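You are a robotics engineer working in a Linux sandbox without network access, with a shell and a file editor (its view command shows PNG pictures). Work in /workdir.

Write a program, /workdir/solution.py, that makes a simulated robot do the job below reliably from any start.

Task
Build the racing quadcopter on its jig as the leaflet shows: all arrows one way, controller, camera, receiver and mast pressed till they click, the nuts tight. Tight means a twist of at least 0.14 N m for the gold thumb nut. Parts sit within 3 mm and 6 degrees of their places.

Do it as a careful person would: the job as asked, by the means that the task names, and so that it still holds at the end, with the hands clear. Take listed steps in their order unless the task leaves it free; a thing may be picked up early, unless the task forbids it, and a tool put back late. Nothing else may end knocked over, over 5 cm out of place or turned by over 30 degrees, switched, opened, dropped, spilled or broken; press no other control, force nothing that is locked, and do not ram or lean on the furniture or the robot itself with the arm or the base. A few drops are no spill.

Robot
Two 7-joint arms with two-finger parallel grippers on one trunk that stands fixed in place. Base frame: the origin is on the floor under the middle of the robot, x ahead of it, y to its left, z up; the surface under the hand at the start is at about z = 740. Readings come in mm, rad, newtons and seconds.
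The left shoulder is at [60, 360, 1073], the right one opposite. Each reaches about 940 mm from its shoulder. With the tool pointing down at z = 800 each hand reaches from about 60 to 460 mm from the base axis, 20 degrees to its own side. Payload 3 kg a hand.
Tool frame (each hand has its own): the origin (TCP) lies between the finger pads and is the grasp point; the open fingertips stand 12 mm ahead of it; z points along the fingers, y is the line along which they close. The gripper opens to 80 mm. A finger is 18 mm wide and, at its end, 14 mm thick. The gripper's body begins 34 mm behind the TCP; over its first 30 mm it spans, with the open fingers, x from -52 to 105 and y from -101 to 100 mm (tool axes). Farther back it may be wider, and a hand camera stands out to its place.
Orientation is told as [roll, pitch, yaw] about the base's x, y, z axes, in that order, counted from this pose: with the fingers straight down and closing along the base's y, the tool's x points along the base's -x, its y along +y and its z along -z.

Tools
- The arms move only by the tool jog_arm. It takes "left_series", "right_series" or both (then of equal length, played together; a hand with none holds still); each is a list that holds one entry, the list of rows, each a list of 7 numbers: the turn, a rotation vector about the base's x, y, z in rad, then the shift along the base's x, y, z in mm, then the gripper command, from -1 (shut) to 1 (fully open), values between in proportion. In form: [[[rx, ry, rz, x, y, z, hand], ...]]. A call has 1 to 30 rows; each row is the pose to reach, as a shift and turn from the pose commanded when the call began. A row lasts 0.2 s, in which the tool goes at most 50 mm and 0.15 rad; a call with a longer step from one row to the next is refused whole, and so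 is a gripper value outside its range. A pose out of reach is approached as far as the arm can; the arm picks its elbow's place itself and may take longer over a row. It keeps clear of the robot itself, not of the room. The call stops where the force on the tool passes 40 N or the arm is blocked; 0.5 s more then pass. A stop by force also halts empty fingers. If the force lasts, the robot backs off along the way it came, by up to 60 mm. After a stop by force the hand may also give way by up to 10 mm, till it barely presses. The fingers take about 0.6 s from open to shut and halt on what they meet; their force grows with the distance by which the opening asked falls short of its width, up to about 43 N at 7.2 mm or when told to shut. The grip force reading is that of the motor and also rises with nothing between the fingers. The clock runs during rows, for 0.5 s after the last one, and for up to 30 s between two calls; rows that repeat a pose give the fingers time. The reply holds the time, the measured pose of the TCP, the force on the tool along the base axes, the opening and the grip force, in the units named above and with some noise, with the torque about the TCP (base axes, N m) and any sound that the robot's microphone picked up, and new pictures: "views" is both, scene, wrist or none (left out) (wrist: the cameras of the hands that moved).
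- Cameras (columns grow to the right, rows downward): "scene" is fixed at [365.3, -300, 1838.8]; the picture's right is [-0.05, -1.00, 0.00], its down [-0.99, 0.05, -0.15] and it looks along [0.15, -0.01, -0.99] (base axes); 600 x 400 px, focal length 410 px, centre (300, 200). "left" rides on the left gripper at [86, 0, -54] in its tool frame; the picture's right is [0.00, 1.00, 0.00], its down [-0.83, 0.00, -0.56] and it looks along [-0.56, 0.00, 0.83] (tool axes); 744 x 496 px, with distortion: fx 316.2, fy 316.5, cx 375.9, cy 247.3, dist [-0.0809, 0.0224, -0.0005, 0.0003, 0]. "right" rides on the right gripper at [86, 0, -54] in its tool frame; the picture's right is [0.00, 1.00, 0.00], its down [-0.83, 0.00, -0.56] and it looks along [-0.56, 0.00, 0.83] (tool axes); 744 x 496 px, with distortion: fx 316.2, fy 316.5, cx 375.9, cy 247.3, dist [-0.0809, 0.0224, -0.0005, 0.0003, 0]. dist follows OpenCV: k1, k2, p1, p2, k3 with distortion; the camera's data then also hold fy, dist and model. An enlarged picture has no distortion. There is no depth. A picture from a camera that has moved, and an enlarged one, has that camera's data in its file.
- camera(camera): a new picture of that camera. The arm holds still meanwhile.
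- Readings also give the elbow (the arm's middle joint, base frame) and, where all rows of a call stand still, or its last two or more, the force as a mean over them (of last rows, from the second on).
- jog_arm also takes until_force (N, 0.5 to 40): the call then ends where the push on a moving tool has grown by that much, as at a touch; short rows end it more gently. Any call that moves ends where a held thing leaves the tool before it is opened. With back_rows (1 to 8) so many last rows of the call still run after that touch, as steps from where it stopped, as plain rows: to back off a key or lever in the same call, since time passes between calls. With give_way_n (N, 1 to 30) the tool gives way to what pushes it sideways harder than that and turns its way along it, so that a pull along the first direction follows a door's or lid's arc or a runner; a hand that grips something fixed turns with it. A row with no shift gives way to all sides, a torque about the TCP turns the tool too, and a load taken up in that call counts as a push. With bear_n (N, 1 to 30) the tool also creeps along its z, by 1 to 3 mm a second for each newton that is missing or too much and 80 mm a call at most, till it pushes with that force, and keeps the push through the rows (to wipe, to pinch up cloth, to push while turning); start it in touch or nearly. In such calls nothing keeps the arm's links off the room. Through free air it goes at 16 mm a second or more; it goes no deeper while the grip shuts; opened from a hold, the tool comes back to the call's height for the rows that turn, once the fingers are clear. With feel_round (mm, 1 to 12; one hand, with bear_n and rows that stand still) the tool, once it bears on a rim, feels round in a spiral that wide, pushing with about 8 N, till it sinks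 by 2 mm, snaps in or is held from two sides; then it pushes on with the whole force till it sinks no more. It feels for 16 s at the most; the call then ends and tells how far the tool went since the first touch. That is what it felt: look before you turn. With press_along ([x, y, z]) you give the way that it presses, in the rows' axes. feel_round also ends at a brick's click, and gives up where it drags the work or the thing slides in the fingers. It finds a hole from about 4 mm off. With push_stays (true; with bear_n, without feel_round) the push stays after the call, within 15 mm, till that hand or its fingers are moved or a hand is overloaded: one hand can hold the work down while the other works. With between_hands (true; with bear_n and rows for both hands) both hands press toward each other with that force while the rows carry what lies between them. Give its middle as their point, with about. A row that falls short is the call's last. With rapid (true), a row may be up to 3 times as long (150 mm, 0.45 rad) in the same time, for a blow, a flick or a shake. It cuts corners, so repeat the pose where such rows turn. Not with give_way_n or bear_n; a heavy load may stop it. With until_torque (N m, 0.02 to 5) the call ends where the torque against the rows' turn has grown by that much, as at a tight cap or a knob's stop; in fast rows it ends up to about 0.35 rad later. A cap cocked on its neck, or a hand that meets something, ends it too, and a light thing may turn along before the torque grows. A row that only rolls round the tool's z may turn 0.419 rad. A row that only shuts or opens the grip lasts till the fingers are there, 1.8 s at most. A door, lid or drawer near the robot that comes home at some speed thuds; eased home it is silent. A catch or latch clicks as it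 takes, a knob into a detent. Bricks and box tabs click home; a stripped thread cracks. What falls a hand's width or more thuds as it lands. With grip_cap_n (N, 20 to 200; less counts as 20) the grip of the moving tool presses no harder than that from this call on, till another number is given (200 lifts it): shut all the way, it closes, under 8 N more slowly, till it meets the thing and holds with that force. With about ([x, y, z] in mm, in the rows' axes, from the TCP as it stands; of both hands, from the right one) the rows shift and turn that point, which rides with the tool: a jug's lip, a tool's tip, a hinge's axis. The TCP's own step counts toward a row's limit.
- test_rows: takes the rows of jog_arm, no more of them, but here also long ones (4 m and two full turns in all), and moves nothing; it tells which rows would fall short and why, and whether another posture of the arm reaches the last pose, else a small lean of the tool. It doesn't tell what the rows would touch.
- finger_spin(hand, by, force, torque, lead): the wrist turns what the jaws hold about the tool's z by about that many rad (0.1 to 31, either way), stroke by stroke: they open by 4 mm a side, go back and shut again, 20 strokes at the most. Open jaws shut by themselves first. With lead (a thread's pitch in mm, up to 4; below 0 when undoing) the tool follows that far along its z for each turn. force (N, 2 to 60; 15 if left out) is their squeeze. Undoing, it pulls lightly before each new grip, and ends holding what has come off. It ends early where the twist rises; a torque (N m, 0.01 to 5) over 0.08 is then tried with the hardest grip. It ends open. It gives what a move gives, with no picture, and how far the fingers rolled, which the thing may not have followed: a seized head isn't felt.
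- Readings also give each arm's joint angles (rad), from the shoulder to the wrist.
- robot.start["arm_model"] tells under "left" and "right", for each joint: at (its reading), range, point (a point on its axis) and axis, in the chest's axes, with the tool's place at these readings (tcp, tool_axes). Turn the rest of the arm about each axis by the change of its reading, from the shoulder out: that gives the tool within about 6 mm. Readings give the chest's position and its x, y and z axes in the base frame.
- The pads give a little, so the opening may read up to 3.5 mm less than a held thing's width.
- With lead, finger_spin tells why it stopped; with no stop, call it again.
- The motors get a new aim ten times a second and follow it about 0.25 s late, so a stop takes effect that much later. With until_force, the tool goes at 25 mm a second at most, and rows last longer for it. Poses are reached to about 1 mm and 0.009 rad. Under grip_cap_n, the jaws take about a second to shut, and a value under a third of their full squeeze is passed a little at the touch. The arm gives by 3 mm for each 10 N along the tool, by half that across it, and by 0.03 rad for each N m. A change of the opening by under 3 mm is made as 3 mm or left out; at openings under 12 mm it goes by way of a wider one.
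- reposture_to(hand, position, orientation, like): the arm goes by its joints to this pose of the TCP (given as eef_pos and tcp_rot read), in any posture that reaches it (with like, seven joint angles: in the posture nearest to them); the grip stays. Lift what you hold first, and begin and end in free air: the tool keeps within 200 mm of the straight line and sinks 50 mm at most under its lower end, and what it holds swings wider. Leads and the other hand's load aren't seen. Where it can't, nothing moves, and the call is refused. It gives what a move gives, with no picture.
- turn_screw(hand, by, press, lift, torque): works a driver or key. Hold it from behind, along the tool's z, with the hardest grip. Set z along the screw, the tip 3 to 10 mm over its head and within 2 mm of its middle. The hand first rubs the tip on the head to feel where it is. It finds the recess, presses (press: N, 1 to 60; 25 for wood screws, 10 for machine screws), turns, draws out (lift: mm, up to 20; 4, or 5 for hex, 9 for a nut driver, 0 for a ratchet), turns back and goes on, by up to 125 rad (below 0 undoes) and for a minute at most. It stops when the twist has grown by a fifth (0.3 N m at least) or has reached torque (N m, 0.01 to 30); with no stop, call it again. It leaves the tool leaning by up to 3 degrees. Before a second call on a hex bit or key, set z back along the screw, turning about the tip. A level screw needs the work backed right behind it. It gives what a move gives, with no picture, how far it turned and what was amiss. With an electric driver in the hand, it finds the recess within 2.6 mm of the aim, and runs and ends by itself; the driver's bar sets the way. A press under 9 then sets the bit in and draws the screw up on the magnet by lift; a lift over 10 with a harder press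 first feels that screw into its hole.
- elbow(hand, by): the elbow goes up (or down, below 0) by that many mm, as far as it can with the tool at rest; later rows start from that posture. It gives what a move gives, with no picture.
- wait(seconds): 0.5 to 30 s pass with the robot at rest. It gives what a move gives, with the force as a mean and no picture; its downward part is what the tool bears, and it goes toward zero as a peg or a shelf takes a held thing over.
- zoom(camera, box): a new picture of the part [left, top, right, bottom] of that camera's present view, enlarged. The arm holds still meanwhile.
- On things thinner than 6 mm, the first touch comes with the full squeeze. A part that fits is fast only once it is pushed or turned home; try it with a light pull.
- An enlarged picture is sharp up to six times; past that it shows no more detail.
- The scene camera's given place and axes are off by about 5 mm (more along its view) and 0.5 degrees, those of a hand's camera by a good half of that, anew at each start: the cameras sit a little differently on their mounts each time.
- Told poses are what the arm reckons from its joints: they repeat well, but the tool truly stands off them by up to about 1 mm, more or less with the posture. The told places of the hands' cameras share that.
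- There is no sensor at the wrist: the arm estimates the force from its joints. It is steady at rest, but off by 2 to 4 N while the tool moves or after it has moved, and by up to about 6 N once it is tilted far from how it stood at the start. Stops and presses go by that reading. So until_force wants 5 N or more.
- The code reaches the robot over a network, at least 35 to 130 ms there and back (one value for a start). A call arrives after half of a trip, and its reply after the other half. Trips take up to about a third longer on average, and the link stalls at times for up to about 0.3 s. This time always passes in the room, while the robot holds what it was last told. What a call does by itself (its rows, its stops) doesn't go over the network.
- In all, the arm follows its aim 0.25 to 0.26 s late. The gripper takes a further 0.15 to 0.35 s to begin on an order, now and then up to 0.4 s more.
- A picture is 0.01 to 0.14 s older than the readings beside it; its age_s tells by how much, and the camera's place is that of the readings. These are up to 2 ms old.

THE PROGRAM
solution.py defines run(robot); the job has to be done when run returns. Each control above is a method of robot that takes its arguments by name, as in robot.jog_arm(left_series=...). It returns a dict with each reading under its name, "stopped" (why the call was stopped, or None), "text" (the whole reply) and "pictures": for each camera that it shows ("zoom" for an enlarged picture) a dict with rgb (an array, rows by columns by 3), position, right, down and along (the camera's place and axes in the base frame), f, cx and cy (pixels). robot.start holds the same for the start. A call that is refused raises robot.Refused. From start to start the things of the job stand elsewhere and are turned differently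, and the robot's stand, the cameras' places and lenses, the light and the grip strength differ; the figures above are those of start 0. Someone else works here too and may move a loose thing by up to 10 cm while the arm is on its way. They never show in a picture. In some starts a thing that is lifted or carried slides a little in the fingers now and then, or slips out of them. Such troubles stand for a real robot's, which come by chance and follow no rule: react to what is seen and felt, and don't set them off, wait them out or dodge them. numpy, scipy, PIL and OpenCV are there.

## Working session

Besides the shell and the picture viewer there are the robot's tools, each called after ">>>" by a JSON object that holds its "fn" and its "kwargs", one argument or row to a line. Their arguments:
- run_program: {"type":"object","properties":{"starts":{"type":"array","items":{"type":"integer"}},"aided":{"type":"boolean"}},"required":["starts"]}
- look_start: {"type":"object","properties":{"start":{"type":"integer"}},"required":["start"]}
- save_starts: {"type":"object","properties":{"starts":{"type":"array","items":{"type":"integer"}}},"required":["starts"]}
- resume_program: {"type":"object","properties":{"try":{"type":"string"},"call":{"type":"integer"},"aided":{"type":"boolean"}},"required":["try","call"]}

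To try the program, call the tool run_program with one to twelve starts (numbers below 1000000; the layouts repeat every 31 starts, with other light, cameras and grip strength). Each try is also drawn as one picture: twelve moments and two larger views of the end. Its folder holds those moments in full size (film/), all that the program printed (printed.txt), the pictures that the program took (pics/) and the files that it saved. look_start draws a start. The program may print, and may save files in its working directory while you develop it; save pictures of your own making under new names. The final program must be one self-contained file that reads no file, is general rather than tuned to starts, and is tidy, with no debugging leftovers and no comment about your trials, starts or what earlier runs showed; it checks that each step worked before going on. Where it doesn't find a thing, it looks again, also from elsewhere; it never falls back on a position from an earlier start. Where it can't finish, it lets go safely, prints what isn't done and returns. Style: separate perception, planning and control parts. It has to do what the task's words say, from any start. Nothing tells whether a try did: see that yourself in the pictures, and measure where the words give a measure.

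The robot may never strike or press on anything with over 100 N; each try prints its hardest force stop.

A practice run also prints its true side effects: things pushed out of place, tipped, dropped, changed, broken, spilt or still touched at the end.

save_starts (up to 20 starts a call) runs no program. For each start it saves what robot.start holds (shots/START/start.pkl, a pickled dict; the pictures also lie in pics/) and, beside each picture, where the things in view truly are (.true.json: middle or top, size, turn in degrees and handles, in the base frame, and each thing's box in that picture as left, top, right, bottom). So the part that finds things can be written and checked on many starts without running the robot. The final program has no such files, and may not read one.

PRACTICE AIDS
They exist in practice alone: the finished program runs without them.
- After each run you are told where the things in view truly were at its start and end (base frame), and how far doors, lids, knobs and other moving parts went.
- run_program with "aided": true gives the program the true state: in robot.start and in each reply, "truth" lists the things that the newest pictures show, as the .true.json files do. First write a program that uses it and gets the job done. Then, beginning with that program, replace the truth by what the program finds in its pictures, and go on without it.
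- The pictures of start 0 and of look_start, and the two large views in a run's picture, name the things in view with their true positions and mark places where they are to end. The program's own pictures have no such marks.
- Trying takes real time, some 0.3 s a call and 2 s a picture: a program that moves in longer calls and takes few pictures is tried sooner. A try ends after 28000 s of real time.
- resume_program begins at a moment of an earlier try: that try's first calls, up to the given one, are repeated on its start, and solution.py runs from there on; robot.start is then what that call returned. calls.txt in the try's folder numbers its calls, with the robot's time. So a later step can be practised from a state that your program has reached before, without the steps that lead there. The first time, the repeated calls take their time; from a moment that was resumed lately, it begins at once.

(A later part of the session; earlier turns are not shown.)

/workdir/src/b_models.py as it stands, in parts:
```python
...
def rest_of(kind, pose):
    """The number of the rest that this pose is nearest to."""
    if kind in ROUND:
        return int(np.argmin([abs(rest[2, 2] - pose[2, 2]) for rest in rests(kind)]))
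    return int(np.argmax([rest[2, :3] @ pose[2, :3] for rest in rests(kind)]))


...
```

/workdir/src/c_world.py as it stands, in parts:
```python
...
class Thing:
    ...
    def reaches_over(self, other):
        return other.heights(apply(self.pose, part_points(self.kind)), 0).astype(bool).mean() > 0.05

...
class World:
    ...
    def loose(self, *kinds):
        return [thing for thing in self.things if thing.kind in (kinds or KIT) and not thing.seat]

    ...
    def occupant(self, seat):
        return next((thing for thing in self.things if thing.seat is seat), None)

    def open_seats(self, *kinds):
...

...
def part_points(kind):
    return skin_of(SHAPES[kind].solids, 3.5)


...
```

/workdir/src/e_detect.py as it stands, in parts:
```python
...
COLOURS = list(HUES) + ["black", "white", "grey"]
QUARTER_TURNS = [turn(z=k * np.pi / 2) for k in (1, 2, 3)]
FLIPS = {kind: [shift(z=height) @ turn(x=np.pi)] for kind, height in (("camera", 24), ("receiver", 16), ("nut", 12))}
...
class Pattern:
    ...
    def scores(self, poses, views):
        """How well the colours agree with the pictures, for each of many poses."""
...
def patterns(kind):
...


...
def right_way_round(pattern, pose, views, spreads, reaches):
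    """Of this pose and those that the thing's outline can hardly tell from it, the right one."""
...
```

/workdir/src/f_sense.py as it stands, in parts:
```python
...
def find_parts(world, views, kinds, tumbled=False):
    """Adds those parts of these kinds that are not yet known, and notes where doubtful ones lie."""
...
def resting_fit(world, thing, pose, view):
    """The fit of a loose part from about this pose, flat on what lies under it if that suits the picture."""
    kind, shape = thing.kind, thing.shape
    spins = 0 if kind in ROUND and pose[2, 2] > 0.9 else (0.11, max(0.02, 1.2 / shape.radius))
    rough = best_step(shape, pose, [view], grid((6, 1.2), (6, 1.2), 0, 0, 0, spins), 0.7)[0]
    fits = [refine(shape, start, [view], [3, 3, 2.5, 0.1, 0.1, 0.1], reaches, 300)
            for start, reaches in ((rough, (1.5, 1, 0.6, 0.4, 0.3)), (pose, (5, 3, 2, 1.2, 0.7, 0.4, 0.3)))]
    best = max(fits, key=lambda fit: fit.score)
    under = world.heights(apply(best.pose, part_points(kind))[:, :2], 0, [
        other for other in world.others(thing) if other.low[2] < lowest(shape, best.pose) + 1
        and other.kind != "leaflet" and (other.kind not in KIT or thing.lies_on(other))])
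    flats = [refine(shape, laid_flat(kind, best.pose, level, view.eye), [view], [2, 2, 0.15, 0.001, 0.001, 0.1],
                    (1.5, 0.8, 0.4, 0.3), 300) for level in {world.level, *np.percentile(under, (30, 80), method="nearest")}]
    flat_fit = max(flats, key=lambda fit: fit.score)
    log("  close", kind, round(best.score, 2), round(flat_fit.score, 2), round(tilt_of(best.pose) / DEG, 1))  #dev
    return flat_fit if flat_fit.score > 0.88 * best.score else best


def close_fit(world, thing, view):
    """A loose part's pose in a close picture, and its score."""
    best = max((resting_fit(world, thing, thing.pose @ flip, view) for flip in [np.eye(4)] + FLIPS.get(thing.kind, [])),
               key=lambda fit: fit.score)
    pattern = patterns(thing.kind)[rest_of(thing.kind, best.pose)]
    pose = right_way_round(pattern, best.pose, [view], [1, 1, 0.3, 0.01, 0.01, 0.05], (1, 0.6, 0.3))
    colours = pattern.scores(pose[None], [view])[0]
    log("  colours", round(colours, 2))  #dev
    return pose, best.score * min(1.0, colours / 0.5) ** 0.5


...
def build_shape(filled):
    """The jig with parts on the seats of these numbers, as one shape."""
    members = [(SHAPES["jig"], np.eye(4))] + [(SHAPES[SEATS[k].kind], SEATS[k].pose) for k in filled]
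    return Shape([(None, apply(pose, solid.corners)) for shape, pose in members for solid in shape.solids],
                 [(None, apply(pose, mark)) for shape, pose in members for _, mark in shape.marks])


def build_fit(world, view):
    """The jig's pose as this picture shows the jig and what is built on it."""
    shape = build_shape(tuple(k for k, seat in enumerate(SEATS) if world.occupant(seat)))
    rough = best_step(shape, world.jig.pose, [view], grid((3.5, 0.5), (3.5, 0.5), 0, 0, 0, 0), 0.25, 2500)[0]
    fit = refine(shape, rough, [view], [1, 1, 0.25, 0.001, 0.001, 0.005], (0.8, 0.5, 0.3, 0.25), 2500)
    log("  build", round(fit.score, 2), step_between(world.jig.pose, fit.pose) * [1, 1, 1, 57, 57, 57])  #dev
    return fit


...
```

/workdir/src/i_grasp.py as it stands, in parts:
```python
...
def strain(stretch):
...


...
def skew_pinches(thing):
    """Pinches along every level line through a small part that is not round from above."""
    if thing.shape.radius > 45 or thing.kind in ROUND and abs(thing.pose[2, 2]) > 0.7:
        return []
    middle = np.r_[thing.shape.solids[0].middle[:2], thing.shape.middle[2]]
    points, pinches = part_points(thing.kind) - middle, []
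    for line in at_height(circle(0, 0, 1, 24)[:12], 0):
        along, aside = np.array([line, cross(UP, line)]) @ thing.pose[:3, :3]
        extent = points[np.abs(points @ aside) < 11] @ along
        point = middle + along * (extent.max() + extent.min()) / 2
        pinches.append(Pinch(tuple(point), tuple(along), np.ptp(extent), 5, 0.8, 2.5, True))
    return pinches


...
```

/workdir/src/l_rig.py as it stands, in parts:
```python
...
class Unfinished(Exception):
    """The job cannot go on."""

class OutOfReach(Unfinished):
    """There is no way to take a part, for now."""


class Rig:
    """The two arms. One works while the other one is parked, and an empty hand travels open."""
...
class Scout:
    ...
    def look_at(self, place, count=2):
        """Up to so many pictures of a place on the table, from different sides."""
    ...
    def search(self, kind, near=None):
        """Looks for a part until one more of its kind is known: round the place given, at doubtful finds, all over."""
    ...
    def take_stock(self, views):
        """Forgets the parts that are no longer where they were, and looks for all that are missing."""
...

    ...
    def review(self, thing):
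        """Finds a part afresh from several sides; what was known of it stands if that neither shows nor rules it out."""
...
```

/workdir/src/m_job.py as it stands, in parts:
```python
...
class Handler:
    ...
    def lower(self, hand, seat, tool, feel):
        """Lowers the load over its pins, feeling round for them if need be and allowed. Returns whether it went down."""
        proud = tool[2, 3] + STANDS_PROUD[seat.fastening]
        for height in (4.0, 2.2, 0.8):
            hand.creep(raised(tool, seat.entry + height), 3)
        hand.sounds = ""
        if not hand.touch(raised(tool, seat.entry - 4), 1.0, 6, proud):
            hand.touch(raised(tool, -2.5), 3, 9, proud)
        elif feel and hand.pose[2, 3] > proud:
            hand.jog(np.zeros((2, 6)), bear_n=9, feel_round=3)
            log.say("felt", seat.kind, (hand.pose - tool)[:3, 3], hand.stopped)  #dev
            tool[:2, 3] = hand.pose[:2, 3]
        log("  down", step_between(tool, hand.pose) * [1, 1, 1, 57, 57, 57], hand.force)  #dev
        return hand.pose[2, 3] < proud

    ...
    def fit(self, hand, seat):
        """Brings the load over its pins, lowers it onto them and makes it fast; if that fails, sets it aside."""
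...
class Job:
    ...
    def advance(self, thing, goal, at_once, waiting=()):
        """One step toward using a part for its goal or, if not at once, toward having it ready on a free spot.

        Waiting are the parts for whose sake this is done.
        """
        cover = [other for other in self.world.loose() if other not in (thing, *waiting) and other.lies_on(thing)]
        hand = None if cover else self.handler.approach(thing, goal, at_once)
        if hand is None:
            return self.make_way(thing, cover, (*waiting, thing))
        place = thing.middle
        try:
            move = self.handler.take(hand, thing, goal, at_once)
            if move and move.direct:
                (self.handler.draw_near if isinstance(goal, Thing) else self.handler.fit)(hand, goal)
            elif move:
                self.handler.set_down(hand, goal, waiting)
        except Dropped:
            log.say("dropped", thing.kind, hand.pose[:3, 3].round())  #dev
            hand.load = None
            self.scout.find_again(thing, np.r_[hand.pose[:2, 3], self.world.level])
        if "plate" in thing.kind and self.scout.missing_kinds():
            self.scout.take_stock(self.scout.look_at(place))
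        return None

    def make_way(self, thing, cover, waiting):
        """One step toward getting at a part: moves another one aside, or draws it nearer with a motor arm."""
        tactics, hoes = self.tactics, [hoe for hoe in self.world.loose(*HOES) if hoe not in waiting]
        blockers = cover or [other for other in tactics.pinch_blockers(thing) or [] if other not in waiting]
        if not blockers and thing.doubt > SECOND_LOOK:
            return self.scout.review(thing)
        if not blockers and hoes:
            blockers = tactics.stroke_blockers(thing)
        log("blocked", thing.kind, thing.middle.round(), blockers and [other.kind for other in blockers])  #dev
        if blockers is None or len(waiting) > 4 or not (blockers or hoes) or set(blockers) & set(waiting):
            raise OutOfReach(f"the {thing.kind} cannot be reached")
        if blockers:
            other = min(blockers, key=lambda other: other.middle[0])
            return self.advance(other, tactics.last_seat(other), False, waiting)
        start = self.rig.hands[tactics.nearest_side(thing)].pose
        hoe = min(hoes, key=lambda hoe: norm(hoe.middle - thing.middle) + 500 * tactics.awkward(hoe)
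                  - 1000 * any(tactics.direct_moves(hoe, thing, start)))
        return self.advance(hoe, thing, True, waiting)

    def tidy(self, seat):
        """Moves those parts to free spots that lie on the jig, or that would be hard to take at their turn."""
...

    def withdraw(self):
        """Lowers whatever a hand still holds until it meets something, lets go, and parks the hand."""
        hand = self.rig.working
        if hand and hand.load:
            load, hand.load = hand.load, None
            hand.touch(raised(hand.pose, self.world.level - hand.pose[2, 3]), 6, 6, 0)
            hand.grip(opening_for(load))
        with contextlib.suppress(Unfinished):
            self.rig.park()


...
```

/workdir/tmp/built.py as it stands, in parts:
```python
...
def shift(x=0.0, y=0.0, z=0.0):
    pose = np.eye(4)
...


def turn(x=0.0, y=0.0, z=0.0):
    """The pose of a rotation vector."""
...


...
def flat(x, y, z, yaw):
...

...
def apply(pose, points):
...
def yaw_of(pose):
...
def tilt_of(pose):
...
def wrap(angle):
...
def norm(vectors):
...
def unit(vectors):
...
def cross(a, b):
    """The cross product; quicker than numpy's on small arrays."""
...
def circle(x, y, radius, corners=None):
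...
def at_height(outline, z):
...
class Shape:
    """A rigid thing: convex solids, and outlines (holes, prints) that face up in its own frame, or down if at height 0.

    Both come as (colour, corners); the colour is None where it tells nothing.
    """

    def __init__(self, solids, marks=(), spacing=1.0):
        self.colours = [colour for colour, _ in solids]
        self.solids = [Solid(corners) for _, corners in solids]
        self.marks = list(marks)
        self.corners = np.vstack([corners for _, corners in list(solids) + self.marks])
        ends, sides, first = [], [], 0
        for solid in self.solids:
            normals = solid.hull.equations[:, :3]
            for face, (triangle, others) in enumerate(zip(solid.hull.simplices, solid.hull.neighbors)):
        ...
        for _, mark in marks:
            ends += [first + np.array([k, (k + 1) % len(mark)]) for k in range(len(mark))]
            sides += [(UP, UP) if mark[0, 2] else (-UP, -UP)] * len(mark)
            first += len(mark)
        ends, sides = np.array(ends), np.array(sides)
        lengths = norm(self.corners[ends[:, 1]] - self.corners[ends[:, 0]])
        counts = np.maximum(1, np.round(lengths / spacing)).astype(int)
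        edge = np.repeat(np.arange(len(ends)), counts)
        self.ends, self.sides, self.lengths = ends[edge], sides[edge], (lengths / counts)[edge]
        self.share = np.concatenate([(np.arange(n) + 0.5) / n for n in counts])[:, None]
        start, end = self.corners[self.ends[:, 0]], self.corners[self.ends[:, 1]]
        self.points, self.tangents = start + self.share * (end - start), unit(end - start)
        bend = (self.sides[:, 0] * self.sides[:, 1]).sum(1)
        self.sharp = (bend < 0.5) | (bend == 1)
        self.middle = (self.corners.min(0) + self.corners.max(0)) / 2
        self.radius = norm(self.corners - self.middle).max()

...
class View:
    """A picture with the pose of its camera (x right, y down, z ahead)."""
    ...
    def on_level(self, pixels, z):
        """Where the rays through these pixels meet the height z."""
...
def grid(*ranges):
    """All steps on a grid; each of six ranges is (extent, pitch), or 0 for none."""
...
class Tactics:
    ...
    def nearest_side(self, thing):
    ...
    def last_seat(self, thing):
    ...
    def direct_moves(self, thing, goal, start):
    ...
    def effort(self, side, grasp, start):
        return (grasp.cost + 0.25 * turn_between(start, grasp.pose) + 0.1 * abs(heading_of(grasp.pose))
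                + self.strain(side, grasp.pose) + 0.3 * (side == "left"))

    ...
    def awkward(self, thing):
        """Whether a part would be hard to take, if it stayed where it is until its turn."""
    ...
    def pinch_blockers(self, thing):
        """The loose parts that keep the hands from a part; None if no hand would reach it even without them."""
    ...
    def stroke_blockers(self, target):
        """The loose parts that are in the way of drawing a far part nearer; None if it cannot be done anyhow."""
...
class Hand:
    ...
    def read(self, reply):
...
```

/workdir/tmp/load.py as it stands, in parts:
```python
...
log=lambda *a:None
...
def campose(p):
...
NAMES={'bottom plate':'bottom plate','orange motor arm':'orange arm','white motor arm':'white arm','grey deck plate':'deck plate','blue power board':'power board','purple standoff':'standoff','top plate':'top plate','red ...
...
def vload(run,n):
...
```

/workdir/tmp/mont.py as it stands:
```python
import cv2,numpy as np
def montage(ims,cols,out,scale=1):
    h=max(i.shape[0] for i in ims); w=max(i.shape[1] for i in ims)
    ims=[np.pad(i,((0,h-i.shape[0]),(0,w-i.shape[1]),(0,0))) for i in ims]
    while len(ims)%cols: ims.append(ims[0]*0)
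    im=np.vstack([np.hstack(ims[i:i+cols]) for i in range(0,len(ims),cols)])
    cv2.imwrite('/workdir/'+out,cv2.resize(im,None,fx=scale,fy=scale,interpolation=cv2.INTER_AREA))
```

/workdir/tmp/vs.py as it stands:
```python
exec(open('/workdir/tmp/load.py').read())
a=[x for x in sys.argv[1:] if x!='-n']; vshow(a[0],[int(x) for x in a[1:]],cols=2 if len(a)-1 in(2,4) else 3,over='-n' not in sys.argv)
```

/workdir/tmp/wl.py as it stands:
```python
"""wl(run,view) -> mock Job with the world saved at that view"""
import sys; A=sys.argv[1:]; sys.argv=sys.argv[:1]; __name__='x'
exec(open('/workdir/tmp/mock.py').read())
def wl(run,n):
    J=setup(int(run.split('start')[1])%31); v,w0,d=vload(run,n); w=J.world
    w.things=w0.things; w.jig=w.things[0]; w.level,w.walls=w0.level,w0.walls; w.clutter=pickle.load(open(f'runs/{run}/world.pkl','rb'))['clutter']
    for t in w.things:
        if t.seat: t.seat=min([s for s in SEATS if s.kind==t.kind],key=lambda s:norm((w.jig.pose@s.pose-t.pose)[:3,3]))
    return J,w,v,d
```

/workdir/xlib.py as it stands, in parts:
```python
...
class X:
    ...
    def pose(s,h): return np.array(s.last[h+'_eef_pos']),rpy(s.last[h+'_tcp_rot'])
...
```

View /workdir/tmp/o.png

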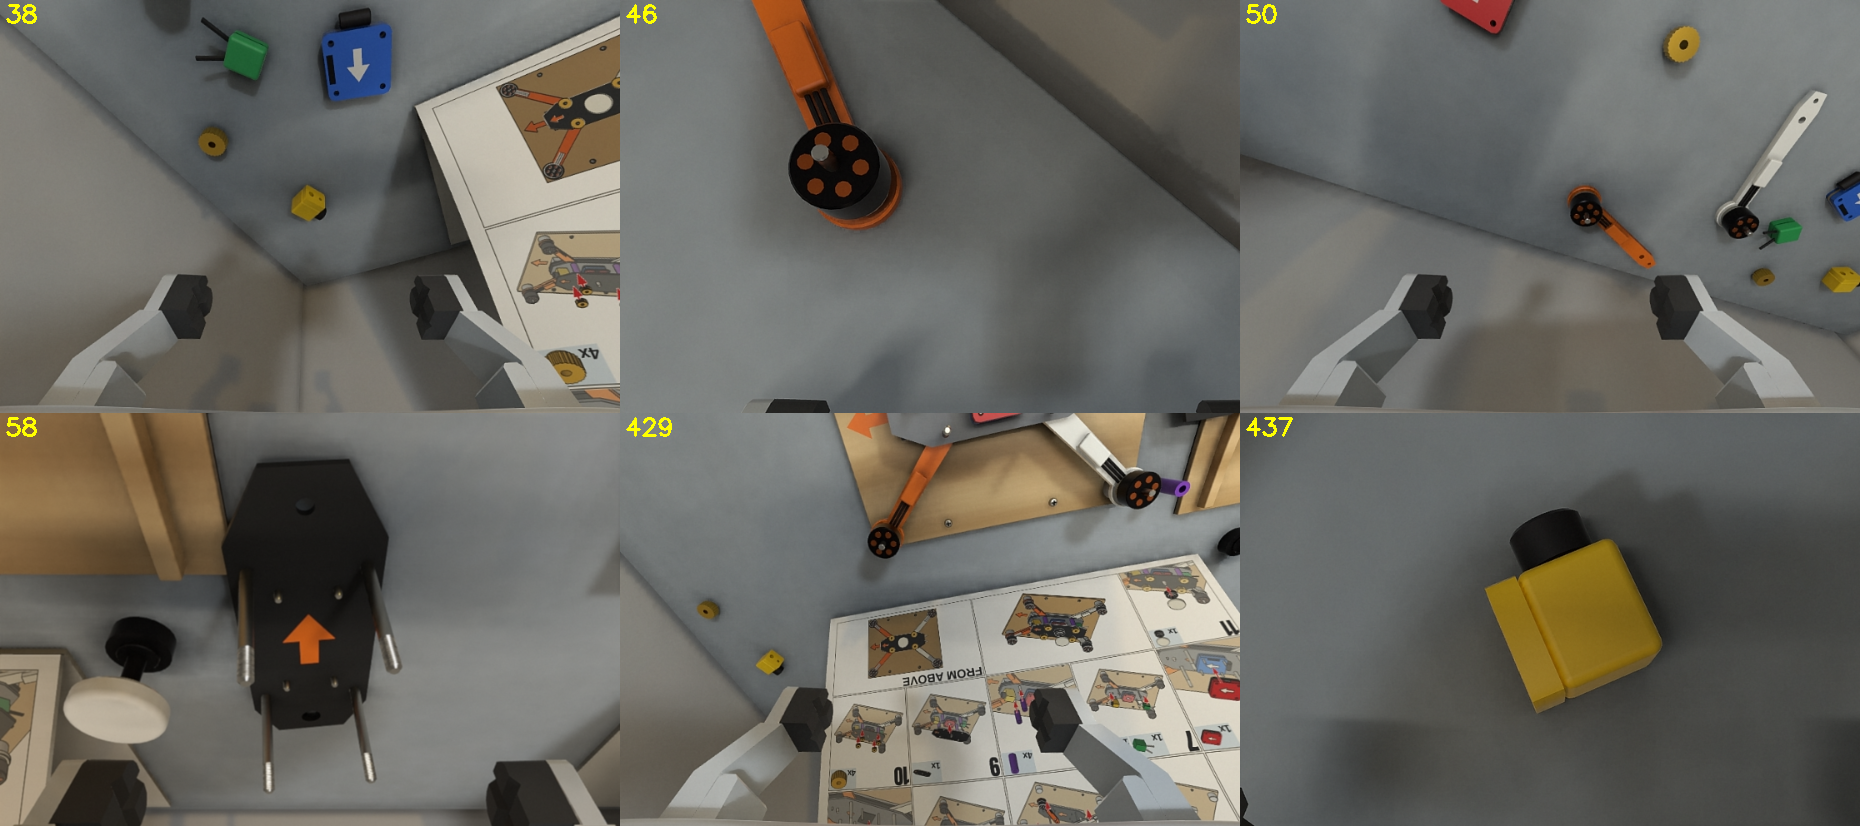

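```bash
cd /workdir && cat tmp/mock.py | head -90; cat runs/031_start179/pics/050_right.json | head -c 700
```

```text
"""kinematic stand-in for the robot: python3 tmp/mock.py [-v] layouts"""
exec(open('/workdir/tmp/load.py').read())
V='-v' in sys.argv
class L:
    t=0; notes=[]
    def __call__(s,*a):
        if a[0]=='take' and (a[3]!='direct' or abs(a[7])>8): s.notes.append(f"{a[1].replace(' ','')[:7]}:{a[2][0]}{dict(direct='',skew='~',relay='>')[a[3]]}"+(f"{a[7]}" if abs(a[7])>8 else '')+(f"!{a[9]}" if a[9]>688 else ''))
        if a[0]=='stroke': s.notes.append(f'HOE({a[1]},{norm(a[3]):.0f},{a[4]},{a[5]})')
        if V and a[0] in('take','set down','stroke','blocked','tidy'): print(*a,flush=True)
    def say(s,*a): print('   !',*a,flush=True)
    def __getattr__(s,k): return lambda *a:None
log=L(); LIMIT=99; SPINS=6; OFFSET=(0,0)
def jog(h,steps,**o):
    p0=h.pose; h.stopped=None
    for st in steps:
        q=h.arm.track(h.joints,moved(p0,np.array(st)))
        if q is None or h.arm.slack(q)<-0.9: print('   ! IK fail',h.side,moved(p0,np.array(st))[:3,3]); break
        h.joints=q; h.pose=moved(p0,np.array(st))
    log.t+=.2*len(steps)+.6; h.width=h.opening if h.opening else h.expect
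def use(h,tool,**a):
    h.stopped='torque asked for'
    if tool=='reposture_to':
        q=np.array(a['like']); log.t+=.9+1.31*np.abs(q-h.joints).max(); h.joints=q; h.pose=h.arm.forward(q)[0]; h.stopped=None
        if V and abs(q[2])>.1: print('   swivel',q[2])
Hand.jog=jog; Hand.use=use
_p=Handler.pinch
def pinch(s,h,t,g): h.expect=g.pinch.width-1.5; return _p(s,h,t,g)
Handler.pinch=pinch
def inspect(s,h,t):
    t.put(t.pose,.4)
    for o in s.world.loose():
        if o.doubt>1 and norm(o.middle-t.middle)<45: o.put(o.pose,.8)
    return True
Scout.inspect=inspect; Scout.measure_load=lambda s,h,v=None:True; Scout.finds_seated=lambda *a:True; Scout.take_stock=lambda *a:None
Handler.press_home=lambda *a:True
def search(s,kind,near=None): raise Unfinished('search '+kind)
Scout.search=search
def again(s,t,near):
    if not s.look_at(near): print('   ! no view',near)
    t.put(t.pose,1.5)
Scout.find_again=again; Scout.review=lambda s,t:t.put(t.pose,1.5)
class FV:
    def behind(s,b): return s
Hand.look=lambda h,a=None:FV(); build_fit=lambda w,v:Fit(w.jig.pose,1,0)
def setup(n):
    global J
    class R: start=pickle.load(open(f'shots/{n}/start.pkl','rb'))
    J=Job(R); d=pickle.load(open(f'worlds/{n}.pkl','rb')); w=J.world
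    w.things=[Thing(*t) for t in d['things']]; w.jig=w.things[0]; w.level,w.walls,w.clutter=d['level'],d['walls'],d['clutter']
    for h in J.rig.hands.values(): h.pose=PARKS[h.side]; h.joints=h.arm.posture(h.pose)
    J.rig.working=None
    return J
if __name__=='__main__':
  for n in [int(a) for a in sys.argv[1:] if a[0]!='-']:
    setup(n); t0=time.time(); log.t=0; log.notes=[]; print('==',n,flush=True)
    try:
        for seat in SEATS: J.fill(seat)
        J.withdraw()
    except Unfinished as e: print('   FAILED',e,20-len(J.world.open_seats()))
    print('  ',' '.join(log.notes),f'sim {log.t:.0f} cpu {time.time()-t0:.0f}',flush=True)
{"position": [514.4, -396.4, 946.5], "right": [0.9299, 0.3678, -0.0004], "down": [0.304, -0.7682, 0.5634], "along": [0.2069, -0.524, -0.8262], "f": 316.2, "cx": 375.9, "cy": 247.3, "fy": 316.5, "dist": [-0.0809, 0.0224, -0.0005, 0.0003, 0], "model": "radial", "age_s": 0.107}
```

```bash
cd /workdir && cat > tmp/d10.py <<'E'
exec(open('/workdir/tmp/wl.py').read())
V=True
J,w,v,d=wl('032_start179',11)
def pv(run,n):
    f=glob.glob(f'runs/{run}/pics/{n:03d}_*.png')[0]; j=json.load(open(f[:-3]+'json')); j['rgb']=cv2.imread(f)[:,:,::-1]
    return View(j,campose(j),[],d['neutral'])
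cam=w.loose('camera')[0]; print(cam.middle,cam.pose[:3,:3])
w.things.remove(cam); find_parts(w,[pv('031_start179',n) for n in (38,41)],['camera'],True); cam=w.loose('camera')[0]; print(cam.middle,cam.pose[:3,:3])
arm=min(w.loose('orange arm'),key=lambda t:t.middle[1]); w.things.remove(arm); find_parts(w,[pv('031_start179',n) for n in (50,53)],['orange arm'],True)
print([(t.kind,t.middle.round()) for t in w.loose(*HOES)])
print('awkward',J.tactics.awkward(cam))
t0=time.time(); J.tidy(SEATS[0]); print(time.time()-t0)
E
export OMP_NUM_THREADS=1; python3 tmp/d10.py 2>&1 | head -60
```

```text
[ 931.96 -491.1   747.9 ] [[ 0.96  0.03 -0.27]
 [ 0.27 -0.02  0.96]
 [ 0.03 -1.   -0.03]]
[ 928.18 -491.75  748.44] [[ 0.9   0.    0.43]
 [ 0.43 -0.   -0.9 ]
 [-0.    1.   -0.  ]]
[('orange arm', array([ 842., -185.,  756.])), ('white arm', array([ 416., -263.,  756.])), ('white arm', array([ 726., -420.,  756.])), ('orange arm', array([ 636., -532.,  756.]))]
awkward True
tidy camera [ 928. -492.  748.]
   swivel 0.3
   swivel 0.3
take camera right skew [ 0. -0. 12.] 4.28 [ 920.81 -493.24  757.27] 49 180 702
   swivel 0.3
   swivel 0.3
   swivel 0.15
set down camera [ 660.51 -409.2   748.58] 49 90
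1.7202985286712646
```

```bash
cd /workdir && sed -i "s/^print('awkward'/skew_pinches=lambda t:[]\nprint('awkward'/" tmp/d10.py && export OMP_NUM_THREADS=1; python3 tmp/d10.py 2>&1 | tail -n +8 | head -40
```

```text
awkward True
tidy camera [ 928. -492.  748.]
blocked camera [ 928. -492.  748.] []
   swivel -0.65
   swivel -0.65
take orange arm right direct [96  0 17] 3.41 [ 589.6  -510.39  765.2 ] -34 -40 410
   swivel -0.325
stroke camera [ 928. -492.  748.] [-98.   6.   0.] 17 684
   swivel 0.15
   swivel 0.22499999999999998
   swivel 0.3
set down orange arm [ 611.93 -496.33  739.08] -34 -138
3.4181478023529053
```

```bash
cd /workdir && grep -n "\.ends\|\.share\|\.spread\b" src/*.py | grep -v "^src/a_geo" ; cat > tmp/e1.py <<'E'
import sys; sys.path.insert(0,'tmp'); from sub import sub
# edges that are not to be matched
sub('a_','''    Both come as (colour, corners); the colour is None where it tells nothing.
    """

    def __init__(self, solids, marks=(), spacing=1.0):''','''    Both come as (colour, corners); the colour is None where it tells nothing. If given, trusted(points) tells which
    points of the edges are to be looked for in pictures.
    """

    def __init__(self, solids, marks=(), spacing=1.0, trusted=None):''')
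sub('a_','''        self.ends, self.sides, self.lengths = ends[edge], sides[edge], (lengths / counts)[edge]
        self.share = np.concatenate([(np.arange(n) + 0.5) / n for n in counts])[:, None]
        start, end = self.corners[self.ends[:, 0]], self.corners[self.ends[:, 1]]
        self.points, self.tangents = start + self.share * (end - start), unit(end - start)
''','''        share = np.concatenate([(np.arange(n) + 0.5) / n for n in counts])[:, None]
        start, end = self.corners[ends[edge].T]
        points = start + share * (end - start)
        kept = trusted(points) if trusted else slice(None)
        self.points, self.tangents = points[kept], unit(end - start)[kept]
        self.sides, self.lengths = sides[edge[kept]], (lengths / counts)[edge[kept]]
''')
sub('f_','''    """The jig with parts on the seats of these numbers, as one shape."""''','''    """The jig with parts on the seats of these numbers, as one shape. The motor arms' ends have too much play to go by."""''')
sub('f_','''for shape, pose in members for _, mark in shape.marks])
''','''for shape, pose in members for _, mark in shape.marks],
                 trusted=lambda points: (points[:, 2] < 20.7) | (np.abs(points[:, 1]) < 30))
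''')
sub('f_','grid((3.5, 0.5), (3.5, 0.5), 0, 0, 0, 0), 0.25, 2500)','grid((2.5, 0.5), (2.5, 0.5), 0, 0, 0, 0), 0.25, 2500)')
# close fit
sub('f_','''    return flat_fit if flat_fit.score > 0.88 * best.score else best
''','''    return max(flat_fit, best._replace(score=0.88 * best.score), key=lambda fit: fit.score)


def squared_rests(kind, pose, level):
    """A box-like part in all its rests on that level, with its sides in the places that they have in this pose."""
    x, y, _ = min(pose[:3, :3].T, key=lambda axis: abs(axis[2]))
    middle, body = apply(pose, SHAPES[kind].solids[0].middle), SHAPES[kind].solids[0].middle
    return [flat(*middle[:2], level, np.arctan2(y, x) + k * np.pi / 2) @ shift(*-apply(rest, body)[:2]) @ rest
            for rest in rests(kind) for k in range(4)]
''')
sub('f_','''    best = max((resting_fit(world, thing, thing.pose @ flip, view) for flip in [np.eye(4)] + FLIPS.get(thing.kind, [])),
               key=lambda fit: fit.score)
    pattern = patterns(thing.kind)[rest_of(thing.kind, best.pose)]
    pose = right_way_round(pattern, best.pose, [view], [1, 1, 0.3, 0.01, 0.01, 0.05], (1, 0.6, 0.3))
    colours = pattern.scores(pose[None], [view])[0]
    log("  colours", round(colours, 2))  #dev
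    return pose, best.score * min(1.0, colours / 0.5) ** 0.5
''','''    def fit_from(start):
        pose, score, _ = resting_fit(world, thing, start, view)
        pattern = patterns(thing.kind)[rest_of(thing.kind, pose)]
        if thing.kind not in BOXES:
            pose = right_way_round(pattern, pose, [view], [1, 1, 0.3, 0.01, 0.01, 0.05], (1, 0.6, 0.3))
        return Found(thing.kind, pose, score * min(1.0, pattern.scores(pose[None], [view])[0] / 0.5) ** 0.5)

    fits = [fit_from(thing.pose @ flip) for flip in [np.eye(4)] + FLIPS.get(thing.kind, [])]
    best = max(fits, key=lambda fit: fit.score)
    if thing.kind in BOXES and 0.35 < best.score < 0.85:
        fits += map(fit_from, squared_rests(thing.kind, best.pose, max(world.level, thing.low[2])))
    return max(fits, key=lambda fit: fit.score)[1:]
''')
sub('e_','''QUARTER_TURNS =''','''BOXES = ("camera", "receiver")
QUARTER_TURNS =''')
# skew pinches
sub('i_','''    """Pinches along every level line through a small part that is not round from above."""
    if thing.shape.radius > 45 or thing.kind in ROUND and abs(thing.pose[2, 2]) > 0.7:
        return []
    middle = np.r_[thing.shape.solids[0].middle[:2], thing.shape.middle[2]]
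    points, pinches = part_points(thing.kind) - middle, []
    for line in at_height(circle(0, 0, 1, 24)[:12], 0):
        along, aside = np.array([line, cross(UP, line)]) @ thing.pose[:3, :3]
        extent = points[np.abs(points @ aside) < 11] @ along
        point = middle + along * (extent.max() + extent.min()) / 2
        pinches.append(Pinch(tuple(point), tuple(along), np.ptp(extent), 5, 0.8, 2.5, True))
    return pinches
''','''    """Pinches along level lines: across a motor arm's bar, or every way through a small part that is not round from above.

    A finger is kept from between the receiver's antennas, where it would stick.
    """
    if "plate" in thing.kind or thing.kind in ROUND and abs(thing.pose[2, 2]) > 0.7:
        return []
    middles = [np.r_[thing.shape.solids[0].middle[:2], thing.shape.middle[2]]]
    lines, pinches = at_height(circle(0, 0, 1, 24)[:12], 0), []
    if thing.kind in HOES:
        middles, lines = np.array([(x, 0, 4) for x in (47, 40, 54)]), [unit(cross(UP, thing.pose[:3, 0]))]
    for middle, line in itertools.product(middles, lines):
        along, aside = np.array([line, cross(UP, line)]) @ thing.pose[:3, :3]
        points = part_points(thing.kind) - middle
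        extent = points[np.abs(points @ aside) < 11] @ along
        point = middle + along * (extent.max() + extent.min()) / 2
        if thing.kind != "receiver" or abs(along[0]) < 0.6:
            pinches.append(Pinch(tuple(point), tuple(along), np.ptp(extent), 5, 0.8, 2.5, True))
    return pinches
''')
sub('j_','''+ self.strain(side, grasp.pose) + 0.3 * (side == "left"))''','''+ self.strain(side, grasp.pose) + (side == "left") * (0.3 + max(0.0, -grasp.pose[1, 3]) / 150))''')
# feel
sub('m_','''            tool[:2, 3] = hand.pose[:2, 3]
''','''            if norm((hand.pose - tool)[:2, 3]) > 4.5:  # it slid off beside the pins
                return False
            tool[:2, 3] = hand.pose[:2, 3]
''')
# order of work
sub('l_','''

class OutOfReach(Unfinished):
    """There is no way to take a part, for now."""
''','')
sub('m_','''        Waiting are the parts for whose sake this is done.
''','''        Waiting are the parts for whose sake this is done. Returns whether there was anything that could be done.
''')
sub('m_','''            self.scout.take_stock(self.scout.look_at(place))
        return None
''','''            self.scout.take_stock(self.scout.look_at(place))
        return True
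''')
s=open('src/m_job.py').read()
a=s.index('    def make_way(self'); b=s.index('    def withdraw(self')
s=s[:a]+'''    def move_aside(self, blockers, waiting):
        return any(self.advance(other, self.tactics.last_seat(other), False, waiting)
                   for other in sorted(blockers or [], key=lambda other: other.middle[0]) if other not in waiting)

    def make_way(self, thing, cover, waiting):
        """One step toward getting at a part: moves another one aside, looks again, or draws it nearer with a motor arm."""
        tactics, hoes = self.tactics, [hoe for hoe in self.world.loose(*HOES) if hoe not in waiting]
        log("blocked", thing.kind, thing.middle.round(), [other.kind for other in waiting])  #dev
        if len(waiting) > 4:
            return False
        if self.move_aside(cover or tactics.pinch_blockers(thing), waiting):
            return True
        if thing.doubt > SECOND_LOOK:
            self.scout.review(thing)
            return True
        blockers = tactics.stroke_blockers(thing) if hoes and not cover else None
        log("  stroke blockers", blockers and [other.kind for other in blockers])  #dev
        if blockers is None:
            return False
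        start = self.rig.hands[tactics.nearest_side(thing)].pose
        return self.move_aside(blockers, waiting) or any(self.advance(hoe, thing, True, waiting) for hoe in sorted(
            hoes, key=lambda hoe: norm(hoe.middle - thing.middle) + 500 * tactics.awkward(hoe)
            - 1000 * any(tactics.direct_moves(hoe, thing, start))))

    def tidy(self, seat):
        """Moves those parts to free spots that lie on the jig, or that would be hard to take at their turn."""
        stuck = []
        while True:
            things = [thing for thing in self.world.loose()
                      if thing not in stuck and self.tidied[thing.kind] < 6 + 3 * KIT[thing.kind]
                      and (thing.reaches_over(self.world.jig) and thing.kind != seat.kind or self.tactics.awkward(thing))]
            if not things:
                return
            thing = min(things, key=lambda thing: thing.middle[0])
            log("tidy", thing.kind, thing.middle.round())  #dev
            if self.advance(thing, self.tactics.last_seat(thing), False):
                self.tidied[thing.kind] += 1
            else:
                stuck.append(thing)

    def fill(self, seat):
        home, tried = (self.world.jig.pose @ seat.pose)[:3, 3], Counter()
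        for _ in range(16):
            self.tidy(seat)
            if not self.world.loose(seat.kind):
                self.scout.search(seat.kind)
            if not self.world.loose(seat.kind):
                raise Unfinished(f"no {seat.kind} is to be seen")
            things = sorted(self.world.loose(seat.kind), key=lambda thing: norm(thing.middle - home) + 60 * tried[thing])
            tried[things[0]] += 1
            if not any(self.advance(thing, seat, True) for thing in things):
                raise Unfinished(f"the {seat.kind} cannot be reached")
            if self.world.occupant(seat):
                return
        raise Unfinished(f"the {seat.kind} does not go onto its place")

'''+s[b:]
open('src/m_job.py','w').write(s)
E
python3 tmp/e1.py && cat devlog.py | sed -n 1,60p && cat tmp/cf.py
```

```text
import pickle, time, numpy as np
class Log:
    def __init__(s): s.f=open('log.txt','w'); s.c=open('calls_log.txt','w'); s.t=0; s.n=0; s.calls=0; s.truth=None; s.t0=time.time(); s.keep=False; s.seen={}
    def __call__(s,*a):
        line=f'{s.t:6.1f} '+' '.join(map(str,a)); print(line,file=s.f,flush=True); print(line,file=s.c,flush=True)
    def say(s,*a): s(*a); print(f'{s.t:.0f}',*a)
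    def call(s,hand,rows,options):
        print(f'   jog {hand.side} n={len(rows)} last={np.round(rows[-1],2)} {options}',file=s.c)
    def reply(s,hand,reply):
        s.t=reply['t']; s.truth=reply.get('truth')
        extra=[l for l in reply['text'].split('\n') if not l.startswith(('t:','left_','right_','chest')) and 'joints allow' not in l and not l.startswith('stops so far')]
        print(f'   -> {s.t:.1f} {hand.side[0]} {hand.pose[:3,3].round(2)} F{hand.force} w{hand.width} q{hand.joints[[2,6]]}',(reply['stopped'] or '').split('; the comm')[0],[e for e in extra if e and e!=reply['stopped']] or '',{k:v for k,v in reply.items() if 'allow' not in k and '_mean' not in k and not k.startswith(('stop','the ')) and k not in('stopped','text','t','pictures','truth','arm_model') and not k.startswith(('chest',)) and k.split('_',1)[-1] not in('eef_pos','tcp_rot','force','wrist_torque','width','finger_force','joint angles','elbow')} or '',file=s.c,flush=True)
    def view(s,hand,view,picture):
        s.n+=1; w=s.world
        pickle.dump(dict(pic={k:v for k,v in picture.items() if k!='rgb'},rgb=__import__('cv2').imencode('.png',view.rgb)[1],camera=view.camera,tool=hand.pose,width=hand.width,side=hand.side,neutral=hand.neutral,t=s.t,truth=s.seen,
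            things=[(t.kind,t.pose,t.doubt,bool(t.seat)) for t in w.things],level=w.level,walls=w.walls,load=hand.load and (hand.load.thing.kind,hand.load.hold)),open(f'v{s.n:03d}.pkl','wb'))
        print(f'   view {s.n}',file=s.c); print(f'   view {s.n}',file=s.f)
    def dump(s,w):
        pickle.dump(dict(things=[(t.kind,t.pose,t.doubt) for t in w.things],level=w.level,walls=w.walls,clutter=w.clutter,truth=s.truth),open('world.pkl','wb'))
"""cf.py kind RUN:N ...: close fit drawn"""
exec(open('/workdir/tmp/load.py').read())
k=sys.argv[1]; ims=[]
for a in sys.argv[2:]:
    r,n=a.split(':'); v,w,d=vload(r,int(n)); th=min(w.loose(k),key=lambda t:norm(t.middle-d['tool'][:3,3]))
    p,s=close_fit(w,th,v); print(a,round(s,2),round(tilt_of(p)/DEG),apply(p,th.shape.middle)); im=draw(v,[(th.shape,p)],300); ims.append(cv2.resize(im,(620,414)))
cv2.imwrite('tmp/o.png',np.hstack(ims))
```

```bash
cd /workdir && cat > tmp/ci.py <<'E'
"""ci.py kinds(comma) runglob step: re-run close fits of recorded inspections"""
exec(open('/workdir/tmp/load.py').read())
import re
kinds=sys.argv[1].split(','); n=0; ts=[]; low=[]
for f in sorted(glob.glob(f'runs/{sys.argv[2]}/log.txt')):
    view=None; run=f.split('/')[1]
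    for l in open(f):
        m=re.match(r'\s*view (\d+)',l)
        if m: view=int(m.group(1))
        m=re.search(r'inspect ([a-z ]+) ([\d.]+)',l)
        if not m or m.group(1) not in kinds: continue
        n+=1
        if n%int(sys.argv[3]): continue
        v,w,d=vload(run,view); k=m.group(1); aim=v.on_level([v.size/2],w.level+8)[0]; th=min(w.loose(k),key=lambda t:norm(t.middle-aim))
        t0=time.time(); p,s=close_fit(w,th,v); ts.append(time.time()-t0); mid=apply(p,th.shape.middle)
        tr=[t for t in d['truth'] or [] if NAMES.get(t['name'])==k]; t=min(tr,key=lambda t:norm(t['centre']-mid),default=None)
        off=norm(t['centre']-mid) if t else -1; dy=round(wrap(yaw_of(p)-t['yaw']*DEG)/DEG) if t and k not in ROUND else 0; dt=round(tilt_of(p)/DEG-t['tilt']) if t else 0
        if s<float(m.group(2))-.05 and s<.7 or s>float(m.group(2))+.05 or off>3 or abs(dy)>4 or abs(dt)>5 and k!='standoff': print(run,view,k,'old',m.group(2),'new %.2f'%s,'off %.1f'%off,dy,dt,round(tilt_of(p)/DEG))
print(len(ts),np.percentile(ts,[50,90,100]))
E
export OMP_NUM_THREADS=1; (python3 tmp/ci.py camera '03[02]*' 1 > tmp/c1.txt &  python3 tmp/ci.py receiver '0[23][90]*' 1 > tmp/c2.txt; wait); cat tmp/c1.txt tmp/c2.txt
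```

```text
030_start172 60 camera old 0.06 new 0.06 off 44.0 -61 0 90
032_start178 102 camera old 0.84 new 0.94 off 0.8 0 0 90
032_start178 104 camera old 0.88 new 0.95 off 1.0 0 0 90
032_start178 106 camera old 0.7 new 0.91 off 1.0 0 0 90
52 [0.13 0.14 0.8 ]Traceback (most recent call last):
  File "/workdir/tmp/ci.py", line 16, in <module>
    tr=[t for t in d['truth'] or [] if NAMES.get(t['name'])==k]; t=min(tr,key=lambda t:norm(t['centre']-mid),default=None)
                   ~^^^^^^^^^
KeyError: 'truth'
```

```bash
cd /workdir && sed -i "s/d\['truth'\] or/d.get('truth') or/" tmp/ci.py; export OMP_NUM_THREADS=1; (python3 tmp/ci.py receiver '0[23][902]*' 1 > tmp/c1.txt &  python3 tmp/ci.py "bottom plate,top plate,deck plate,orange arm,white arm,mast,controller,power board,standoff,nut" '03[02]*' 1 > tmp/c2.txt; wait); cat tmp/c1.txt tmp/c2.txt | head -70
```

```text
030_start175 77 receiver old 0.37 new 0.38 off 8.3 37 0 0
032_start177 120 receiver old 0.87 new 0.87 off 0.2 -164 0 90
032_start177 123 receiver old 0.79 new 0.79 off 0.5 -49 0 90
58 [0.15 0.17 0.96]
030_start154 120 nut old 0.82 new 0.82 off 101.6 0 0 0
030_start154 123 nut old 0.89 new 0.89 off 144.2 0 0 0
030_start154 126 nut old 0.88 new 0.88 off 333.1 0 0 0
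030_start154 129 nut old 0.83 new 0.83 off 673.3 0 0 0
030_start164 46 orange arm old 0.31 new 0.31 off 23.5 27 0 0
030_start164 57 orange arm old 0.32 new 0.32 off 17.0 20 0 0
030_start164 138 nut old 0.9 new 0.90 off 176.6 0 0 0
030_start164 141 nut old 0.87 new 0.87 off 215.1 0 0 0
030_start164 144 nut old 0.89 new 0.89 off 644.3 0 0 0
030_start166 14 controller old 0.19 new 0.19 off 24.7 7 0 0
030_start167 30 orange arm old 0.07 new 0.07 off 62.7 43 0 0
030_start167 101 nut old 0.87 new 0.87 off 127.0 0 0 0
030_start167 107 nut old 0.86 new 0.86 off 381.7 0 0 0
030_start168 55 power board old 0.01 new 0.01 off 94.4 83 0 0
030_start168 104 nut old 0.87 new 0.87 off 46.2 0 0 0
030_start168 110 nut old 0.87 new 0.87 off 366.6 0 0 0
030_start168 113 nut old 0.89 new 0.89 off 336.6 0 0 0
030_start169 109 nut old 0.88 new 0.88 off 132.5 0 0 0
030_start169 115 nut old 0.88 new 0.88 off 404.6 0 0 0
030_start169 118 nut old 0.88 new 0.88 off 201.0 0 0 0
030_start170 41 deck plate old 0.79 new 0.69 off 1.1 0 1 22
030_start170 138 mast old 0.1 new 0.10 off 51.1 0 0 0
030_start171 32 bottom plate old 0.3 new 0.30 off 16.1 -180 -11 0
030_start174 11 deck plate old 0.78 new 0.69 off 0.8 0 0 3
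030_start174 22 bottom plate old 0.04 new 0.04 off 264.0 44 -1 94
030_start174 28 bottom plate old 0.83 new 0.83 off 1.1 180 0 95
030_start174 32 bottom plate old 0.65 new 0.65 off 3.0 1 1 1
030_start175 113 nut old 0.89 new 0.89 off 135.3 0 0 0
030_start175 116 nut old 0.87 new 0.87 off 224.2 0 0 0
030_start175 119 nut old 0.85 new 0.85 off 446.9 0 0 0
380 [0.1  0.13 0.26]
```

```bash
cd /workdir && export OMP_NUM_THREADS=1; cat tmp/d9.py | head -20; cat > tmp/d11.py <<'E'
exec(open('/workdir/tmp/wl.py').read())
V=True
J,w,v,d=wl('030_start166',94)
print([(t.kind,t.middle.round(),round(tilt_of(t.pose)/DEG)) for t in w.loose(*HOES)])
try: J.fill(w.open_seats()[0]); print('ok')
except Unfinished as e: print(e)
E
python3 tmp/d11.py | head -30; python3 tmp/vs.py 030_start174 19 20 22 25
```

```text
exec(open('/workdir/tmp/wl.py').read())
J,w,v,d=wl('028_start133',33)
th=w.loose('camera')[0]
print(th.pose.round(2),th.low,th.high,w.level,w.walls)
print([(t.kind,t.middle.round()) for t in w.things if norm(t.middle-th.middle)<250])
print([ (x['name'],x.get('middle') or x.get('top'),x.get('size'),x.get('turn')) for x in (d.get('truth') or [])][:30] if isinstance(d,dict) else type(d))
for name,pose in (('as is',th.pose),('flat',laid_flat('camera',th.pose,w.level,th.middle+[-200,0,300]))):
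    th.put(pose,1.5); print(name,th.middle.round(),th.low)
    for load in hoe_loads():
        pl=J.tactics.planners['right']
        raw=list(itertools.islice(strokes(w,load,th,pl.arm,w.fixed()),40))
        ok=list(itertools.islice(J.tactics.strokes(th,load,w.fixed()),3))
        print(len(raw),len(ok),[round(pl.arm.stretch(s.start)) for s in raw[:5]])
[('white arm', array([ 566., -478.,  757.]), 0), ('orange arm', array([ 542., -441.,  763.]), 21), ('white arm', array([ 384., -533.,  757.]), 0)]
tidy controller [ 897. -592.  745.]
blocked controller [ 897. -592.  745.] ['controller']
take orange arm right relay [96  0 17] 2.0 [ 589.77 -458.04  769.47] 0 -6 462
set down orange arm [ 427.27 -413.73  739.91] -6 -6
tidy controller [ 897. -592.  745.]
blocked controller [ 897. -592.  745.] ['controller']
take orange arm right direct [46.  0.  2.] 0.35 [ 470.24 -430.15  753.21] 0 -21 347
ok
```

View /workdir/tmp/o.png

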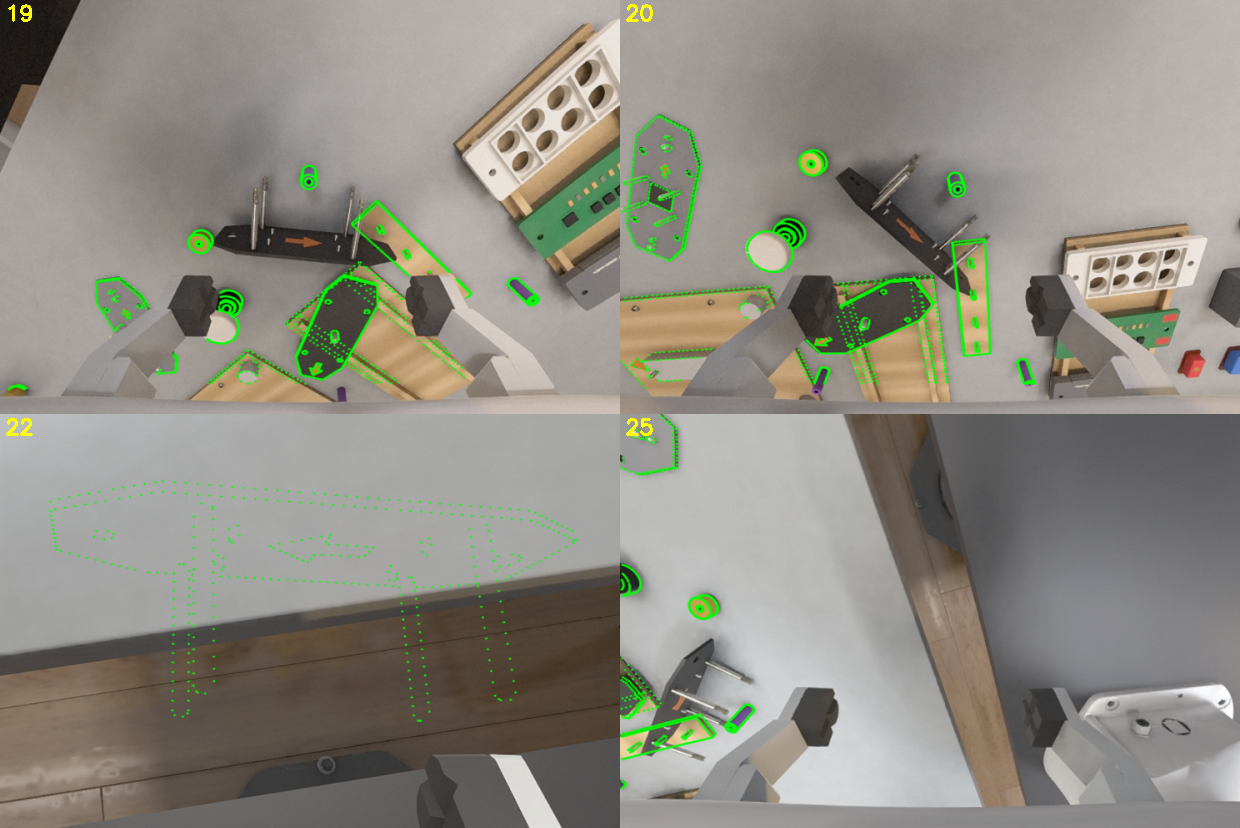

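```bash
cd /workdir && export OMP_NUM_THREADS=1; python3 - <<'E'
import sys; sys.path.insert(0,'tmp'); from sub import sub
sub('c_','''        return -450 < x < 420 and abs(y) < 560 and all(place @ out < distance for out, distance in self.walls)''','''        return place[0] > 245 and x < 420 and abs(y) < 560 and all(place @ out < distance for out, distance in self.walls)''')
E
tail -22 runs/030_start166/log.txt | cut -c1-140; grep -n "in_work_area" src/*.py | cut -c1-150
```

```text
 621.5 blocked orange arm [ 654. -293.  759.] None
 621.5 tidy orange arm [ 654. -293.  759.]
 621.5 blocked orange arm [ 654. -293.  759.] None
 621.5 tidy orange arm [ 654. -293.  759.]
 621.5 blocked orange arm [ 654. -293.  759.] None
 621.5 tidy orange arm [ 654. -293.  759.]
 621.5 blocked orange arm [ 654. -293.  759.] None
 621.5 tidy orange arm [ 654. -293.  759.]
 621.5 blocked orange arm [ 654. -293.  759.] None
 621.5 tidy orange arm [ 654. -293.  759.]
 621.5 blocked orange arm [ 654. -293.  759.] None
 621.5 tidy orange arm [ 654. -293.  759.]
 621.5 blocked orange arm [ 654. -293.  759.] None
 621.5 tidy orange arm [ 654. -293.  759.]
 621.5 blocked orange arm [ 654. -293.  759.] None
 621.5 tidy orange arm [ 654. -293.  759.]
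 621.5 blocked orange arm [ 654. -293.  759.] None
 621.5 tidy orange arm [ 654. -293.  759.]
 621.5 blocked orange arm [ 654. -293.  759.] None
 621.5 tidy orange arm [ 654. -293.  759.]
 621.5 blocked orange arm [ 654. -293.  759.] None
 621.5 blocked orange arm [ 654. -293.  759.] None
src/c_world.py:84:    def in_work_area(self, place):
src/e_detect.py:278:    regions = [(world.level, world.in_work_area)]
src/e_detect.py:297:        if (repeats >= 1 + (not any(overlap(kind, pose, kind, entry.pose) for entry in sure)) or not world.in_work_area(middle)
```

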